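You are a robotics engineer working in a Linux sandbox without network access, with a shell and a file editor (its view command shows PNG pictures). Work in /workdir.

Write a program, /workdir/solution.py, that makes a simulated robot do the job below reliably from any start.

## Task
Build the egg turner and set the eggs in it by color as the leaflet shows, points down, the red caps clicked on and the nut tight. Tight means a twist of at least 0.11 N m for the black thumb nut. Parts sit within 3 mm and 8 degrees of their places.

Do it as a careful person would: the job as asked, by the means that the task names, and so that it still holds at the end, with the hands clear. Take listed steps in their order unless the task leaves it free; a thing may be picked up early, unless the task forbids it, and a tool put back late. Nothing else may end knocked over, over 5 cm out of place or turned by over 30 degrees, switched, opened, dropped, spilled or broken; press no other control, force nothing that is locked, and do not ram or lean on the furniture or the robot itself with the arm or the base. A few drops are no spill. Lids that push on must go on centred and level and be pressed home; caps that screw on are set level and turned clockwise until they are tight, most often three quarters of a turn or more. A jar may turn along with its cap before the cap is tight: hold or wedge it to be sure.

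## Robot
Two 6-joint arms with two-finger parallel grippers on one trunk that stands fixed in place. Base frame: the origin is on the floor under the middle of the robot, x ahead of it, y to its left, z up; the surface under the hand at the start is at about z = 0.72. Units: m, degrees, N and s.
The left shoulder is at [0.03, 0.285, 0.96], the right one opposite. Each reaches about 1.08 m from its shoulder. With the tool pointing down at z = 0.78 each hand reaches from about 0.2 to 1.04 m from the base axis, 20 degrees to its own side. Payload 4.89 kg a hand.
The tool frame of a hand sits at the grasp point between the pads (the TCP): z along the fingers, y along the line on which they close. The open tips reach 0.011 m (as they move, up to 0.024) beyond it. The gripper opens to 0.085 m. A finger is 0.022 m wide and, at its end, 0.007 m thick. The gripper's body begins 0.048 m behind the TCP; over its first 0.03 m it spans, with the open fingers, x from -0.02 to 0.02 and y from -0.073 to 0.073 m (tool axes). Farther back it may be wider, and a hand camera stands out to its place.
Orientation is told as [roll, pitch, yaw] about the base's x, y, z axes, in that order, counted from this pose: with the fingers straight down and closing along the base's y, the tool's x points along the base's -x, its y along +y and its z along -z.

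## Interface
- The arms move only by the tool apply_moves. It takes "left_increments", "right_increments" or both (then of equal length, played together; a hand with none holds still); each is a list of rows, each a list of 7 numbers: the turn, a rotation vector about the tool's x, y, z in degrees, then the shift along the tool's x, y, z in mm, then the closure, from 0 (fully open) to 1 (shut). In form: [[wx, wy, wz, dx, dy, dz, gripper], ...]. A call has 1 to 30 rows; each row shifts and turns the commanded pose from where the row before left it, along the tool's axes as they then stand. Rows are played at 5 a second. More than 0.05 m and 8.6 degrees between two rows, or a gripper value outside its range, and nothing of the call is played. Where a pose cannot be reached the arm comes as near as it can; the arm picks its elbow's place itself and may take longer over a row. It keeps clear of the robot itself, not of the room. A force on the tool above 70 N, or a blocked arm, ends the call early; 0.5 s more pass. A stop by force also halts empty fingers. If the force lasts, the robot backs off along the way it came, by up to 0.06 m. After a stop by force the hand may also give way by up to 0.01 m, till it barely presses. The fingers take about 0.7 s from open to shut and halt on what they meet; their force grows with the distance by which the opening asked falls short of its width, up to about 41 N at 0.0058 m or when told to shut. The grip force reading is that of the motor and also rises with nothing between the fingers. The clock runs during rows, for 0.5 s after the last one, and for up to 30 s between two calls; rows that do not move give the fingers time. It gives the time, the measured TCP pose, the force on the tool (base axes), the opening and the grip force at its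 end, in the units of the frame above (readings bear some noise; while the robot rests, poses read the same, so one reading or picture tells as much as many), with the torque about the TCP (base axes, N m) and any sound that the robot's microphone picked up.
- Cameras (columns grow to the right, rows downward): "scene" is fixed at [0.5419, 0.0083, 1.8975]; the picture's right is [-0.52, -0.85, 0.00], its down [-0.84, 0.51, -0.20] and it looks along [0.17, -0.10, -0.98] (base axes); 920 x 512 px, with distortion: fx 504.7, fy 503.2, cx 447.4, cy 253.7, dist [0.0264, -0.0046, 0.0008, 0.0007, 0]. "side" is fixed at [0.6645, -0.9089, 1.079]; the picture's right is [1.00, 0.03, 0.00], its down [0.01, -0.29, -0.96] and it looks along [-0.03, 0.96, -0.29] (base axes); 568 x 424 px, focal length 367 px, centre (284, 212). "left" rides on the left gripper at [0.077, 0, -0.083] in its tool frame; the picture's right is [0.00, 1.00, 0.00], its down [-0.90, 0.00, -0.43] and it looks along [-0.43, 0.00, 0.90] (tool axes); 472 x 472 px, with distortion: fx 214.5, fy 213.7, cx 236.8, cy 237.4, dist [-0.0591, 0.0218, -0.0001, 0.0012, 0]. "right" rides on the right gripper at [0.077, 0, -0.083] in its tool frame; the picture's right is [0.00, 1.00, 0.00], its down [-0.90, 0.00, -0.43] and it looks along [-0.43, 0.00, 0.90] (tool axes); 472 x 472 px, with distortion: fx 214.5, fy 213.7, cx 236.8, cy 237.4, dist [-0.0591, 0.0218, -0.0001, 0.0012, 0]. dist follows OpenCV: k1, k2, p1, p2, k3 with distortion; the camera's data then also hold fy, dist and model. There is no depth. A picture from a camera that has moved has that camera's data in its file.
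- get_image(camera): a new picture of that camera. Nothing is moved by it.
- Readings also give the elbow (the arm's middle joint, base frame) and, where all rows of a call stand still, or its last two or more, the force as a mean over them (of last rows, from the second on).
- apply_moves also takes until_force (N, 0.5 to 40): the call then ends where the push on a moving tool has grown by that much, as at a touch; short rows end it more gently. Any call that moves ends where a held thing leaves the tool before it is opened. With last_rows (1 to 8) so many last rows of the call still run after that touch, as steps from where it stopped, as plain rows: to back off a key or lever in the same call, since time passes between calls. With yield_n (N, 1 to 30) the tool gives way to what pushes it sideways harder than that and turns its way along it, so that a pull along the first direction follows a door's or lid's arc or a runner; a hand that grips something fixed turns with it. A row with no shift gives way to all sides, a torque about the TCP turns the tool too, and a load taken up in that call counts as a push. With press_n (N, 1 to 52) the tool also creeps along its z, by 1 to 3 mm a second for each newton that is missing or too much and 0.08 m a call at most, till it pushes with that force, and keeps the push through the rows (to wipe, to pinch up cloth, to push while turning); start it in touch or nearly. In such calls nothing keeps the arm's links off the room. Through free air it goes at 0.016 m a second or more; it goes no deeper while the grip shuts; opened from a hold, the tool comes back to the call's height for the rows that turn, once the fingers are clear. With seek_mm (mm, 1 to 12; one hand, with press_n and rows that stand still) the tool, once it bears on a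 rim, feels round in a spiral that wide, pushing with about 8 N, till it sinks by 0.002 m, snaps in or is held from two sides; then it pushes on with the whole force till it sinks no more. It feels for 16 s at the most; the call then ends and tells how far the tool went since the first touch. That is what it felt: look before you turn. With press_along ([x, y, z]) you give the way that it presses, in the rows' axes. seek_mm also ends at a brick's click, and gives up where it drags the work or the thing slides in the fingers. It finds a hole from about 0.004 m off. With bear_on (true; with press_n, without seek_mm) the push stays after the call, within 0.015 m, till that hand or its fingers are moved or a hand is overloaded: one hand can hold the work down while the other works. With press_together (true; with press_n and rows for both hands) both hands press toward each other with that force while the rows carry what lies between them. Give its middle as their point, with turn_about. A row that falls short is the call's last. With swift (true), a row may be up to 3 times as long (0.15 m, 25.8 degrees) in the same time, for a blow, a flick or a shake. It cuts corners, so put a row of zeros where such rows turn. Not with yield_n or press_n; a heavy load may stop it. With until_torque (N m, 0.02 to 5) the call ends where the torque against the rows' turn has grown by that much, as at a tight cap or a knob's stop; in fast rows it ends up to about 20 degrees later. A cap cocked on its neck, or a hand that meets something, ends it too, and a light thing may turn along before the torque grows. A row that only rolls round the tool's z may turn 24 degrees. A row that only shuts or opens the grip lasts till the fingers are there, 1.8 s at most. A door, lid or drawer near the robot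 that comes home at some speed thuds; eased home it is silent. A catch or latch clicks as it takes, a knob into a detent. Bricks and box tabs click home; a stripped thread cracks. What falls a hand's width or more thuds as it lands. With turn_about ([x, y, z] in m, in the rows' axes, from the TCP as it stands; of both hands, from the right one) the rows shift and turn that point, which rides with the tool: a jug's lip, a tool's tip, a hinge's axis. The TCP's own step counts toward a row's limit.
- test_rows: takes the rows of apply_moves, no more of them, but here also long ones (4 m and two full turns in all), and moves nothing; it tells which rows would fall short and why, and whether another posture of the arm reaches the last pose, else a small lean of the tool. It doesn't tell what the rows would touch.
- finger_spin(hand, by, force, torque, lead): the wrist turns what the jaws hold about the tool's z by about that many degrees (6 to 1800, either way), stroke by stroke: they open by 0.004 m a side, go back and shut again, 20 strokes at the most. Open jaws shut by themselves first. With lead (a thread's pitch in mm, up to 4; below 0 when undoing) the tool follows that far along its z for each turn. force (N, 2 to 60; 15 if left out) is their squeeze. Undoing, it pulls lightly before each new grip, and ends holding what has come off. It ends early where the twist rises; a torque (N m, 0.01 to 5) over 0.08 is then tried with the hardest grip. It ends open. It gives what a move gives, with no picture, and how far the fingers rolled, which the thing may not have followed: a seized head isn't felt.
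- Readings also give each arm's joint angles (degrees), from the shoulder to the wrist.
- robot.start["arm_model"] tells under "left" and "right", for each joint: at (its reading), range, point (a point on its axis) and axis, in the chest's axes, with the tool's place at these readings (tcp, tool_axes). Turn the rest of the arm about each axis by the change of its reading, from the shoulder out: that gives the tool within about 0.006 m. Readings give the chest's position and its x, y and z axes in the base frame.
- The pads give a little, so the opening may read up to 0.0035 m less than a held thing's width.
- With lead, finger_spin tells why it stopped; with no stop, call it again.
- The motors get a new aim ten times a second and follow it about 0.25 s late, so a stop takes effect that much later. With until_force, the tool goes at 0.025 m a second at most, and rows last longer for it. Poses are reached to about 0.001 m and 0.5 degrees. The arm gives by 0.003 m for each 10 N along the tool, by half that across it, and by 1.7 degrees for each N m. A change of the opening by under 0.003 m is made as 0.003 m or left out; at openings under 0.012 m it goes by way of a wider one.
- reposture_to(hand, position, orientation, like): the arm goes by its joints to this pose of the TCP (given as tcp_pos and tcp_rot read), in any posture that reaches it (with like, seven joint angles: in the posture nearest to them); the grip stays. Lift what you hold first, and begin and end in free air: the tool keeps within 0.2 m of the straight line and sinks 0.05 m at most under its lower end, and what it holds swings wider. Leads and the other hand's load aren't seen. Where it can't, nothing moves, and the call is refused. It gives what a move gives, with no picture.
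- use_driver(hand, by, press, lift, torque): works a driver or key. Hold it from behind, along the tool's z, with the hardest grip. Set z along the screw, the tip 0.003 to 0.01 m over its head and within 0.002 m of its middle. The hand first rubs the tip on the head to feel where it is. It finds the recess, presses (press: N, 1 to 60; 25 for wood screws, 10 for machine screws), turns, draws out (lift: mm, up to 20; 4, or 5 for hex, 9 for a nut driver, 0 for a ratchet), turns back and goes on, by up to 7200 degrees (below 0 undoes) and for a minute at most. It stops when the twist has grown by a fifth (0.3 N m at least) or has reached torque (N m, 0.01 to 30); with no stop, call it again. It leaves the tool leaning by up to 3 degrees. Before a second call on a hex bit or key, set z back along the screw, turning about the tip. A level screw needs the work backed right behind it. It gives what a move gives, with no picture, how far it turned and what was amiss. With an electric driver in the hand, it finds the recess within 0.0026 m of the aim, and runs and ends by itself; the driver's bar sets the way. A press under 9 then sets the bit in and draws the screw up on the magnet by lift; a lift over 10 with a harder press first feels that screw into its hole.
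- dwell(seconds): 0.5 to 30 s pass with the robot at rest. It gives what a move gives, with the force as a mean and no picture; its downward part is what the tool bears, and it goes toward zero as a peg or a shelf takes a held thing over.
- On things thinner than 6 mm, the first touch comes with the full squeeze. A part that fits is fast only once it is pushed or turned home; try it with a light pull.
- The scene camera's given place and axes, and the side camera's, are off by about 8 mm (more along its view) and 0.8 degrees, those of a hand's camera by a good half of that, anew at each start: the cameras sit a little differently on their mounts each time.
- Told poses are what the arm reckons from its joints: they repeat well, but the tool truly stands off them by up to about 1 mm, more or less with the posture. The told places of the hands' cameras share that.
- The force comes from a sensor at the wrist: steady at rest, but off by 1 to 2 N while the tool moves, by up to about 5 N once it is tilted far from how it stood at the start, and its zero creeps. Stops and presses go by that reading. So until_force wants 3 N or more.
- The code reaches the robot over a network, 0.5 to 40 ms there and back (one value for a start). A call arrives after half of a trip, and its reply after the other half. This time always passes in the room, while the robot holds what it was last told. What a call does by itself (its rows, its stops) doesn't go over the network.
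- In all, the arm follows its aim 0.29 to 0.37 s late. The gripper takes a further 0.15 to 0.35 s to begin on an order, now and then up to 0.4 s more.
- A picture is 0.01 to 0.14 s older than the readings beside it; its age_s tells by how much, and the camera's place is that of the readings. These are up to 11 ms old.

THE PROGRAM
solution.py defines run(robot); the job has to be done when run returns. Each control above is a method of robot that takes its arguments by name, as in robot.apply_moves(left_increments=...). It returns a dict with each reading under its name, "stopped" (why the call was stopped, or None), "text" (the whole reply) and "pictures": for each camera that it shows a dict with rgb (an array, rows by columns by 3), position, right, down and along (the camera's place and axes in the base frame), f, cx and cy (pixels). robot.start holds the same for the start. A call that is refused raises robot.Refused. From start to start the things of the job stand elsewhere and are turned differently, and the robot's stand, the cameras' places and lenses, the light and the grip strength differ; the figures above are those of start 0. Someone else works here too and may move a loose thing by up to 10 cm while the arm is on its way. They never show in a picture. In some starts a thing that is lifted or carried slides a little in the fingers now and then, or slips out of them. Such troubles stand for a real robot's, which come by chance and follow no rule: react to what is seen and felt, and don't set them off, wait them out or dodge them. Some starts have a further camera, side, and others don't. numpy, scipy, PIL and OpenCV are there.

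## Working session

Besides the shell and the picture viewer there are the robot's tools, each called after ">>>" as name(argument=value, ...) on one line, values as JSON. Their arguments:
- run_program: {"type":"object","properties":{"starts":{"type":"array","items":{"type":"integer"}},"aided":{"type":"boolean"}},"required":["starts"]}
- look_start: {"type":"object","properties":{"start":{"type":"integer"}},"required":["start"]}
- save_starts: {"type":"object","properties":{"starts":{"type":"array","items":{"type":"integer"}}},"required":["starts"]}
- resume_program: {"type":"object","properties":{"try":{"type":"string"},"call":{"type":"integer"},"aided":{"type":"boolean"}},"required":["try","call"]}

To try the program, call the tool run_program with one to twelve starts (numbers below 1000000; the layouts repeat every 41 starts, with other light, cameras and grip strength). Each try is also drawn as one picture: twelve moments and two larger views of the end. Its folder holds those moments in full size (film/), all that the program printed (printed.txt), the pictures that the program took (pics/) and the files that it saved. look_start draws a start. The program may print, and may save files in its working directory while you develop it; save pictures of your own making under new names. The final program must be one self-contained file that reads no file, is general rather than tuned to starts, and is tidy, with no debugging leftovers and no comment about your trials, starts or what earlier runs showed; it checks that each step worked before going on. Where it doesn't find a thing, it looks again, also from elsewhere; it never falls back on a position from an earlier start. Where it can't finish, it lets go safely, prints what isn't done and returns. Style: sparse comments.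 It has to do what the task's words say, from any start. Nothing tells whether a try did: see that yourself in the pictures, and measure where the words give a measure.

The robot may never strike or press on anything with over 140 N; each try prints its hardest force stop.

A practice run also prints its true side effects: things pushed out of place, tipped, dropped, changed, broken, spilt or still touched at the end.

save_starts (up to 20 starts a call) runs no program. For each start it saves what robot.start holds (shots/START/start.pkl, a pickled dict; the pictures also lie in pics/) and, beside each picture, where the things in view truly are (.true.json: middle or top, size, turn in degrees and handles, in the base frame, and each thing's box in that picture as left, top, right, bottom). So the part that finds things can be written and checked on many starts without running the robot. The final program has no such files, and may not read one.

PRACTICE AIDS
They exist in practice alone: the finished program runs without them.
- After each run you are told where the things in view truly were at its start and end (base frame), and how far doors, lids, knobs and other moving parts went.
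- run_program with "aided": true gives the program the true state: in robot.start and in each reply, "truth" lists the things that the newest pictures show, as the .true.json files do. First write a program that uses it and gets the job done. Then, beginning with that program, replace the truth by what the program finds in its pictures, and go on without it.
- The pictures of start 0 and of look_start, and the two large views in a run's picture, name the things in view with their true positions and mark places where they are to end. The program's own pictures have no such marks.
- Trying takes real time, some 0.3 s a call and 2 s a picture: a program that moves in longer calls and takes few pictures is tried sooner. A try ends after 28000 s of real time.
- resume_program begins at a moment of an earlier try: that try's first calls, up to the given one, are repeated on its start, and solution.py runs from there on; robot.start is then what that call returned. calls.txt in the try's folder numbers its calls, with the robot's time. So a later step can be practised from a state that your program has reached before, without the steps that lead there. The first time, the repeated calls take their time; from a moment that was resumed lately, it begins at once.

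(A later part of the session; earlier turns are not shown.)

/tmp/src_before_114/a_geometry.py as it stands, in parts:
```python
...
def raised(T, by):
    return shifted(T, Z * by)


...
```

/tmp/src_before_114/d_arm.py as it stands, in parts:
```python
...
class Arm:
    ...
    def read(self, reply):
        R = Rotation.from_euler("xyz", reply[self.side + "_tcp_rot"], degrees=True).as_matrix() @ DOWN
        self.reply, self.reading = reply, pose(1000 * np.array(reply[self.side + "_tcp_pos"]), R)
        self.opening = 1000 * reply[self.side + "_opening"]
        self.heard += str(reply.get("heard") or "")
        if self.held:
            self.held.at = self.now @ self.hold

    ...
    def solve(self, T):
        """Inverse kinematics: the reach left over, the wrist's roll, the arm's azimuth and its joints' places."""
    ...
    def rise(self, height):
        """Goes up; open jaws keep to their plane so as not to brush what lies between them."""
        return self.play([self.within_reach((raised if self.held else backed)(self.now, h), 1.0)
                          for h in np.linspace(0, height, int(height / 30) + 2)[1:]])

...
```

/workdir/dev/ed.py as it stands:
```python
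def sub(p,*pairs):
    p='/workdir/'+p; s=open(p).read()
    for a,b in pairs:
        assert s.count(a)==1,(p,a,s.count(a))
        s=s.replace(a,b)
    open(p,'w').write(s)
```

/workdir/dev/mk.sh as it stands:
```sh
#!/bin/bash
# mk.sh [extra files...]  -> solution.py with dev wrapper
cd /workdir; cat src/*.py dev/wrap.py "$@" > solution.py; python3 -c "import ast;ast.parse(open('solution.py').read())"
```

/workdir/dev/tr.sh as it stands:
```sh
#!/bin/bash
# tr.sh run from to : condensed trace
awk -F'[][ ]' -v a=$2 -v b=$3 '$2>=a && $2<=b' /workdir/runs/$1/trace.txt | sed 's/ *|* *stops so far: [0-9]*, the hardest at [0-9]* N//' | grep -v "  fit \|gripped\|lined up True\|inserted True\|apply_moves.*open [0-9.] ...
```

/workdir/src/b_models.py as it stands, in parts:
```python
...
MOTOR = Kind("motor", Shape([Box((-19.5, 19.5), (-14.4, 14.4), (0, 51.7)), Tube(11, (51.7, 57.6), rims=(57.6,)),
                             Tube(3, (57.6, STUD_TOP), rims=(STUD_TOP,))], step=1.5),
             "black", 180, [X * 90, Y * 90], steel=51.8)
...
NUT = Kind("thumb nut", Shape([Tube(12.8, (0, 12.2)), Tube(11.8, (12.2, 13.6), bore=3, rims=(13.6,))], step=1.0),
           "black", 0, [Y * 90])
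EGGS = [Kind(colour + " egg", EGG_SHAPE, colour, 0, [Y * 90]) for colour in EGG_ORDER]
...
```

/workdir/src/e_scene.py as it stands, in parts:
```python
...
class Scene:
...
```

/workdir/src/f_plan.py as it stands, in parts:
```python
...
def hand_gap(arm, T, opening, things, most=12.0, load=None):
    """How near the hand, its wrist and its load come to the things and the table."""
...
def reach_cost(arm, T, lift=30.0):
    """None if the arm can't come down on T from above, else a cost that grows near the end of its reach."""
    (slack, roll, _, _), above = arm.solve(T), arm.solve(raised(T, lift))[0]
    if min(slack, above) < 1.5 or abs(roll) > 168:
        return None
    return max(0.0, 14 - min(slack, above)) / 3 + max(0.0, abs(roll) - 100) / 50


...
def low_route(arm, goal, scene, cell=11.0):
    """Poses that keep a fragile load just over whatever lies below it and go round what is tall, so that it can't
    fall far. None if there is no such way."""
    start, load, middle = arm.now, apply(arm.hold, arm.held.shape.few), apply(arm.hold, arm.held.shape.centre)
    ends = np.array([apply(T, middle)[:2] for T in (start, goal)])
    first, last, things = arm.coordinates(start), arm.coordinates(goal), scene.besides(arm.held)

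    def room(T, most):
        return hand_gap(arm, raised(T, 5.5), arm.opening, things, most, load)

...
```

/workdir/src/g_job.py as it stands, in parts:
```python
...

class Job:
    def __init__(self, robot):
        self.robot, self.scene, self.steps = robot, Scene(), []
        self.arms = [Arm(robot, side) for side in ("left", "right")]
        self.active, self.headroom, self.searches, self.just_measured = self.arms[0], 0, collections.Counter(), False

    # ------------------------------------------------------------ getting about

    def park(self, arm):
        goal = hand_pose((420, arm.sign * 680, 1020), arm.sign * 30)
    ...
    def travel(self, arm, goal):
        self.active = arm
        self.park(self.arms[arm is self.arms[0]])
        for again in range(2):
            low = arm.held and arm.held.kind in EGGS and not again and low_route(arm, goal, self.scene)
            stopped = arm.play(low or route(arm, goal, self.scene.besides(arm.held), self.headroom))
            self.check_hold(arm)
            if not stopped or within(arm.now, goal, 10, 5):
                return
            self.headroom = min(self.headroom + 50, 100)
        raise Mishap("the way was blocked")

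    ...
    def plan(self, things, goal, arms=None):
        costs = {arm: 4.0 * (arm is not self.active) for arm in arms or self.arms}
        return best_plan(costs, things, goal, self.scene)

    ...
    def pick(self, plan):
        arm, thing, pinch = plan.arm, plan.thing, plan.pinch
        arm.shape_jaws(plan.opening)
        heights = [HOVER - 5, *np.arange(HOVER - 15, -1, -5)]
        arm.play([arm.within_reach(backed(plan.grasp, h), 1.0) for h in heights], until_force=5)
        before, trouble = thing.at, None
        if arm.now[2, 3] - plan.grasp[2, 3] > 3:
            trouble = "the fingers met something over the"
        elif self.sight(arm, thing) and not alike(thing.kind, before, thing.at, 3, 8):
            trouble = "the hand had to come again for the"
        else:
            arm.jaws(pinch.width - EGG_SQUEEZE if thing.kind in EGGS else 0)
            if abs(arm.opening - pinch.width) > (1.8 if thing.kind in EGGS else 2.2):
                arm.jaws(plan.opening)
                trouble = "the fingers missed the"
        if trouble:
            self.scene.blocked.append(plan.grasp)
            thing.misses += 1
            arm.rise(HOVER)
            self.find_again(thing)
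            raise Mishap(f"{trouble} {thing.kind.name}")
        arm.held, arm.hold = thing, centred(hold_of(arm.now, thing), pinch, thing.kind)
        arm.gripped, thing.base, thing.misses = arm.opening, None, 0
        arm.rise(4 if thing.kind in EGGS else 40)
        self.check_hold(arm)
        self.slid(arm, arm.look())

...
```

```bash
cd /workdir; python3 - <<'E'
exec(open('/workdir/dev/ed.py').read())
sub('src/f_plan.py',('''    (slack, roll, _, _), above = arm.solve(T), arm.solve(raised(T, lift))[0]
    if min(slack, above) < 1.5 or abs(roll) > 168:
''','''    (slack, roll, _, joints), above = arm.solve(T), arm.solve(raised(T, lift))[0]
    near_body = any(x < (290 if arm.sign * y < -90 else 225) for x, y, _ in joints[:3])
    if min(slack, above) < 1.5 or abs(roll) > 168 or near_body:
'''))
E
for s in 148 125; do dev/tr.sh 018_start$s 0 500 | grep -B5 -A12 "lies badly"; done; dev/tr.sh 018_start153 0 500 | grep -B5 -A12 "slipped"; grep -h SLID runs/018*/trace.txt | grep -v 139 | cut -c1-80 | head -40 | awk '{printf "%s; ", $0}' | sed 's/\[[0-9]* [0-9.]*\]  SLID//g; s/  */ /g'
```

```text
[20 40.1]   add brown egg [ 816.71 -251.78  747.56] lean 3 yaw 0
[20 40.1]   add brown egg [ 684.41 -538.24  740.38] lean 89 yaw -166
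[20 40.1]   add thumb nut [ 786.25 -486.83  726.73] lean 0 yaw 1
[20 40.1] == REARRANGE brown egg [ 684.41 -538.24  740.38] lean 89
[27 78.6]  pick right cost 19.6 at [ 676.49 -534.91  751.62] lean 44 roll -37 thing lean 111
[32 86.2] !!! MISHAP the brown egg lies badly in the hand
[32 86.2] == SET DOWN
[37 104.3]  lowered to -0.7 brown egg [-162.32 -230.51   38.44] lean [-21.1 -21.4]
[40 106.9]  put brown egg [-162.21 -230.13   39.18] lean [-21.5  -21.73]
[49 122.2] == BEARINGS [789.76   0.62] 0.07660603752733881
[49 122.2] == REARRANGE brown egg [ 629.   -229.72  758.66] lean 31
[55 134.2]  pick right cost 6.0 at [ 627.38 -230.02  772.45] lean 0 roll -49 thing lean 34
[64 149.1]  lowered to 1.0 brown egg [-158.83 -233.43   38.27] lean [-0.22  0.24]
[67 151.7]  put brown egg [-158.97 -233.13   37.29] lean [-0.   -0.01]
[67 151.7] == REARRANGE white egg [ 710.13 -192.99  740.41] lean 83
[73 163.1]  pick right cost 14.4 at [ 720.76 -191.49  751.75] lean 44 roll 23 thing lean 83
[82 180.9]  lowered to 0.4 white egg [-121.42 -299.23   37.76] lean [-0.02 -0.17]
[85 183.2]  put white egg [-120.79 -298.58   37.49] lean [-0.15 -0.15]
[245 684.5]  put brown egg [ 36.35 104.72  42.49] lean [-0.09 -0.36]
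[245 684.5] === ATTEMPT front brown egg
[247 689.7]  pick right cost 4.7 at [ 820.92 -233.98  770.23] lean 1 roll -19 thing lean 10
[256 717.6]  SLID [-0.66  0.01  0.48] [-0.01  6.81 -0.  ]
[256 717.6]  lined up False brown egg [-38.28 104.51  60.47] lean [ 0.33 -6.75]
[256 717.6] !!! MISHAP the brown egg lies badly in the hand
[256 717.6] == SET DOWN
[264 744.9]  lowered to 0.3 brown egg [  30.95 -332.24   37.52] lean [-0.03 -0.16]
[267 747.5]  put brown egg [  30.7  -332.41   37.26] lean [-0.04 -0.1 ]
[276 762.4] == BEARINGS [789.3   98.92] 0.12342286917484924
[276 762.4] === ATTEMPT front brown egg
[278 766.1]  pick right cost 2.8 at [ 819.39 -233.55  770.07] lean 8 roll 11 thing lean 2
[291 805.0]  lowered to -0.9 brown egg [-37.49 104.68  41.68] lean [-0.07 -0.15]
[294 807.6]  put brown egg [-37.72 104.55  42.49] lean [ 0.03 -0.22]
[294 807.6] === ATTEMPT back blue egg
[296 812.1]  pick right cost 3.1 at [ 751.03 -151.98  770.43] lean 8 roll -11 thing lean 1
[306 843.9]  lowered to -0.4 blue egg [37.29 35.07 42.21] lean [0.09 0.25]
[309 846.4]  put blue egg [37.06 34.9  42.58] lean [-0.04 -0.33]
[71 123.7] === ATTEMPT motor
[73 127.4]  pick left cost 0.8 at [ 592.95 -257.99  769.62] lean 0 roll 80 thing lean 0
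[79 134.6]    apply_moves {} z 859.0 F [0.2, 1.1, -0.2] open 0.0128 stopped in row 7 (left hand): the held thing left the tool
[80 137.9]  search [ 699.59 -157.97  847.3 ] ['motor']
[86 146.1]   add motor [ 639.22 -173.31  734.58] lean 90 yaw 176
[86 146.1] !!! MISHAP the motor slipped out
[86 146.1] === ATTEMPT motor
[86 146.1] == REARRANGE motor [ 639.22 -173.31  734.58] lean 90
[88 155.8]  pick left cost 15.7 at [ 640.02 -165.15  746.34] lean 30 roll -61 thing lean 90
[99 172.5]  lowered to 2.3 motor [-284.   -106.3     1.74] lean [ 0.01 -0.03] yaw 165.0
[102 174.9]  put motor [-284.04 -106.01   -0.49] lean [-0.08  0.04] yaw 164.7
[102 174.9] === ATTEMPT motor
[104 179.9]  pick left cost 1.4 at [504.08  -6.   769.78] lean 0 roll 16 thing lean 0
[115 195.9]  lowered to 0.0 motor [  75.35 -104.64    8.04] lean [-0.04 -0.15] yaw 90.2
[119 198.8]  put motor [  75.31 -104.48    8.  ] lean [0.24 0.05] yaw 89.9
[119 198.8] === ATTEMPT link bar
[121 203.8]  pick left cost 1.4 at [900.76 602.75 753.66] lean 0 roll 5 thing lean 0
[132 219.7]  lowered to 17.5 link bar [74.78  0.21 83.54] lean [-0.15  0.14] yaw -90.0
 [-0.66 0.01 0.48] [-0.01 6.81 -0. ]; [-0.2 0.02 2.84] [ 0.04 0.35 -0.04]; [-0.89 0.05 -0.34] [ 0.13 1.79 -0.03]; [-1.87 0.08 -0.31] [0.12 3.69 0.04]; [-3.7 -0. 0.08] [ 0.04 6.34 -0.09]; [-2.15 -0. 0.08] [ 0.01 3.88 -0.04]; [ 2.13 0.09 -0.26] [ 0.17 -4.81 -0.1 ]; [ 1.89 0.08 -0.4 ] [ 0.12 -4.05 -0.13]; [ 3.46 0.05 -0.51] [ 0.1 -6.99 -0.07]; [ 1.67 -0.05 -0.3 ] [-0.09 -3.24 -0. ]; [ 2.2 -0. 0.16] [ 0.06 -4.38 0.01]; [ 2.15 0.1 -0.45] [ 0.17 -4.46 -0.09]; [ 1.46 -0.04 -0.27] [-0.07 -2.9 -0.15]; [ 1.44 0.02 -0.15] [-0. -3.05 0.05]; [ 1.31 0.04 -0.06] [ 0.11 -2.68 -0.01]; [ 3.32 0.02 -0.54] [ 0.04 -6.94 -0.2 ]; [3.37 0.07 0.03] [ 0.13 -6.89 0.04]; [2.24 0.01 0.06] [ 0.11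 -4.41 0.02]; [ 1.76 0.11 -0.47] [ 0.17 -3.91 -0.13]; [ 3.35 0.04 -0.37] [ 0.1 -6.91 -0.05]; [ 1.5 -0.02 -0.36] [ 0.05 -2.86 -0.09]; [ 1.55 -0.06 0.08] [-0.13 -3.25 0.02]; [ 1.99 0.1 -0.22] [ 0.15 -4.34 -0.11]; [ 1.77 -0.03 -0.3 ] [-0.01 -3.5 -0.07]; [ 1.83 -0.03 -0.16] [-0.03 -3.78 -0.02]; [1.64 0.03 0.08] [ 0.08 -3.31 0.01]; [ 2.3 0.08 -0.35] [ 0.14 -4.79 -0.15]; [ 1.92 0.09 -0.32] [ 0.14 -3.95 -0.13]; [ 0.25 -0.03 6.13] [-0.03 -0.54 0.04]; [2.68 0.01 1.81] [ 0.06 -7.02 -0.04]; [2.57 0. 2.48] [ 0.06 -7.31 -0.01]; [1.01 0.11 0.6 ] [ 0.11 -2.66 -0.11]; [ 2.02 0.08 -0.5 ] [ 0.16 -4.32 -0.05]; [-1.78 -0.05 -5.08] [ 0.02 -2.82 -0.03]; [ 5.04 0.03 -0.55] [ 0.06 -9.5 -0.03]; [ 0.06 0.01 -4.24] [-0.09 -1.49 0.09]; [ 0.15 0.01 -3.79] [-0.1 -1.53 0.09]; [0.17 0.11 5.14] [ 0.08 -0.95 0.03]; [1.85 0.08 3.79] [ 0.02 -0.43 0.14]; [ 1.31 -0.01 -0.45] [ 0. -9.67 -0. ]; 
```

```bash
cd /workdir; cat dev/p2.py
```

```text
# low_route dry run: p2.py "[layouts]"
import sys; _a=sys.argv; __name__='x'; exec(open('/workdir/dev/p1.py').read())
IM=[]
def dry(job,plan,goal):
    arm,thing=plan.arm,plan.thing; hold=hold_of(plan.grasp,thing); S=job.scene
    _,i,o=best_place(arm,thing,hold,goal,plan.pinch.width,S.besides(thing),arm.solve(plan.grasp)[1]); s=''
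    if thing.kind in EGGS:
        arm.reading=raised(plan.grasp,4); arm.held,arm.hold,arm.opening=thing,hold,42.5; t=time.time()
        P=low_route(arm,raised(goal.pose(i),goal.entry+3)@inv(hold),S); t=time.time()-t; arm.held=None
        if P is None: s='NONE'
        else:
            load=apply(hold,thing.shape.few); h=np.array([apply(T,load)[:,2].min()-TABLE for T in P])
            fine=[T for A,B in zip(P,P[1:]) for T in arm.between(A,B,3.0)]
            g=[hand_gap(arm,T,42.5,S.besides(thing),9.,load) for T in fine[2:]]
            s=f'(n{len(P)} h{h.max():.0f} hi{(h>38).sum()} g{min(g):.1f} {t:.0f}s)'
            im=np.full((400,400,3),255,np.uint8); px=lambda Q:np.c_[200-(Q[:,1]-S.frame.at[1,3]+100)/2.2,200-(Q[:,0]-S.frame.at[0,3]+30)/2.2].astype(int)
            for x in S.besides(thing):
                for p in px(apply(x.at,x.shape.points[::2])): cv2.circle(im,tuple(map(int,p)),0,(120,120,120))
            for p,k in zip(px(np.array([(T@hold)[:3,3] for T in P])),h): cv2.circle(im,tuple(map(int,p)),2,(0,160,0) if k<15 else (0,0,255) if k<38 else (255,0,0),-1)
            IM.append(im)
    thing.at=goal.pose(i); thing.base=goal.base; T=thing.at@inv(hold); arm.reading=raised(T,55); job.active=arm
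    return arm.side[0].upper()+s
for n in eval(_a[1]):
    job,ok=layout(n); S=job.scene; job.steps=leaflet_steps(S.frame); pre=[]
    for step in job.steps:
        for k in range(2):
            L=[t for t in S.of(step.kind) if t.kind in EGGS and t.lean>20]
            if L: pre.append(rearr(job,L[0],step) or 'FAIL')
    out=[dostep(job,step) for step in job.steps]
    print(n,*pre,'|',*out[9:],'FAIL' if 'FAIL' in ''.join(out) else '',flush=True)
if len(_a)>2: grid(IM[:15],5)
```

```bash
cd /workdir; python3 - <<'E'
exec(open('/workdir/dev/ed.py').read())
sub('src/g_job.py',('''class Job:
''','''def carried_low(thing):
    """Eggs break if they fall far; the motor and the nut would pass over them and over the open cups."""
    return thing.kind in EGGS or (thing.kind in (MOTOR, NUT) and thing.lean < 20)


class Job:
'''),("low = arm.held and arm.held.kind in EGGS and not again","low = arm.held and carried_low(arm.held) and not again"),
("arm.rise(4 if thing.kind in EGGS else 40)","arm.rise(4 if carried_low(thing) else 40)"))
sub('src/f_plan.py',("Poses that keep a fragile load just over","Poses that keep the load just over"))
s=open('dev/p2.py').read().replace("if thing.kind in EGGS:","if thing.kind in (MOTOR,NUT):").replace("hold,42.5; t=","hold,plan.pinch.width; t=").replace("hand_gap(arm,T,42.5","hand_gap(arm,T,arm.opening").replace("goal.entry+3","goal.entry+15").replace("for step in job.steps]","for step in job.steps[:9]]").replace("*out[9:]","out[3],out[8]")
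open('dev/p3.py','w').write(s)
E
python3 dev/p3.py "[0,2,5,8,12,16,17]" 1 > /tmp/o1 2>&1 & python3 dev/p3.py "[20,21,24,30,32,33,36,39]" > /tmp/o2 2>&1; wait; cat /tmp/o1 /tmp/o2
```

```text
0 | R(n31 h37 hi0 g3.5 2s) R(n37 h99 hi9 g6.8 17s) 
2 R> | L(n57 h37 hi0 g3.5 3s) R(n60 h99 hi10 g4.1 15s) 
5 | R(n53 h37 hi0 g3.8 4s) R(n62 h99 hi9 g4.4 19s) 
8 | R(n56 h37 hi0 g3.5 6s) R(n60 h99 hi10 g4.5 15s) 
12 | L(n62 h37 hi0 g3.5 4s) R(n53 h99 hi10 g3.5 17s) 
16 R> | L(n57 h55 hi7 g3.5 8s) R(n51 h99 hi10 g4.2 12s) 
17 | R(n48 h37 hi0 g3.5 4s) R(n42 h99 hi9 g3.5 14s) 
20 | R(n62 h37 hi0 g3.5 5s) R(n51 h99 hi9 g6.0 12s) 
21 R> | R(n40 h37 hi0 g3.7 2s) R(n62 h99 hi9 g3.5 18s) 
24 | L(n55 h37 hi0 g3.5 4s) L(n68 h99 hi10 g3.5 23s) 
30 | L(n49 h37 hi0 g3.5 6s) R(n54 h99 hi11 g5.8 13s) 
32 R> | L(n66 h37 hi0 g3.5 4s) R(n41 h99 hi11 g6.4 14s) 
33 | L(n48 h37 hi0 g3.5 6s) R(n47 h99 hi10 g4.1 15s) 
36 | R(n57 h37 hi0 g3.5 6s) R(n47 h99 hi9 g7.2 13s) 
39 L> | L(n60 h37 hi0 g3.5 6s) L(n56 h99 hi9 g6.1 22s) 
```

View /tmp/a.png

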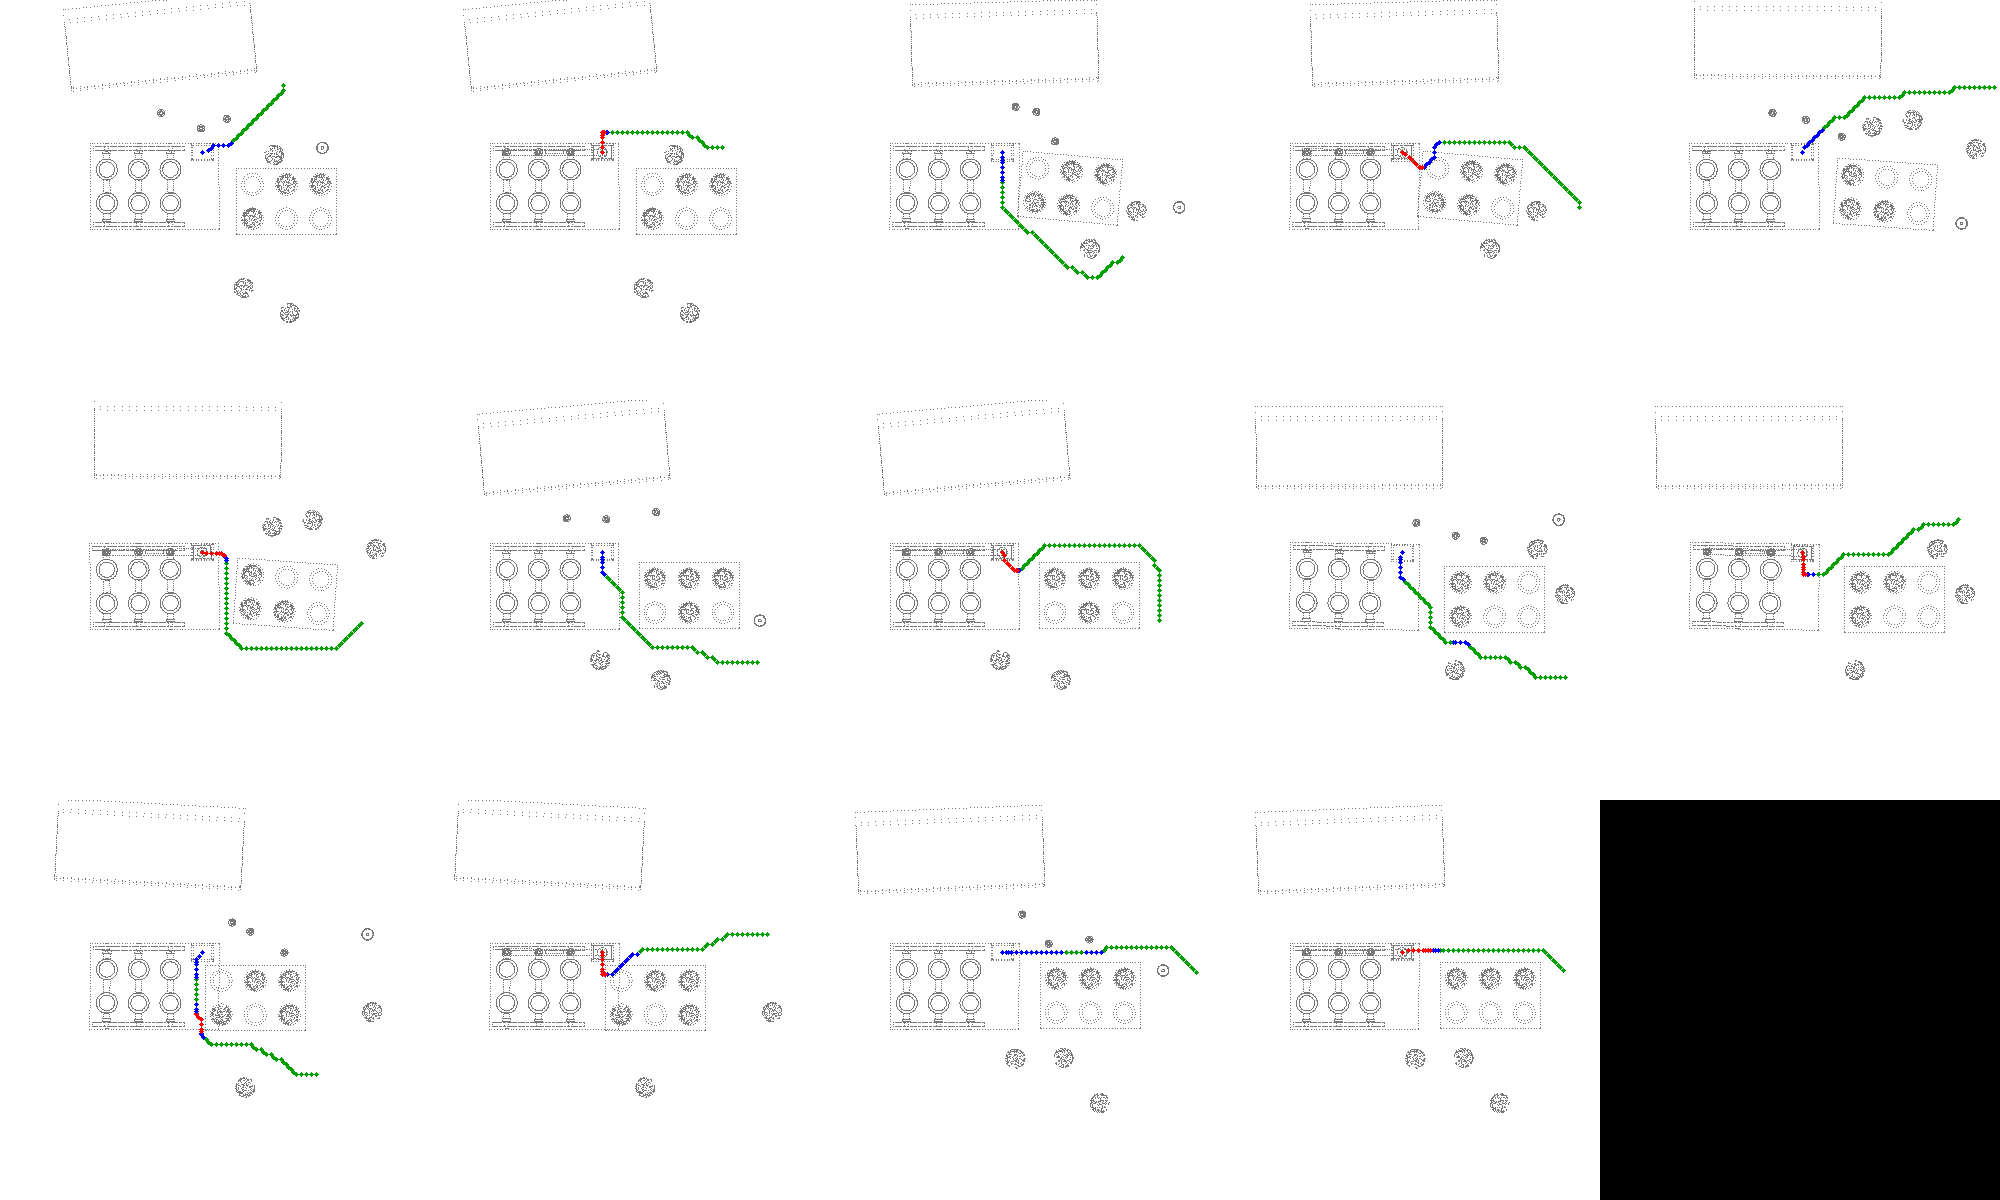

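```bash
cd /workdir; dev/mk.sh
```

```text
(no output)
```

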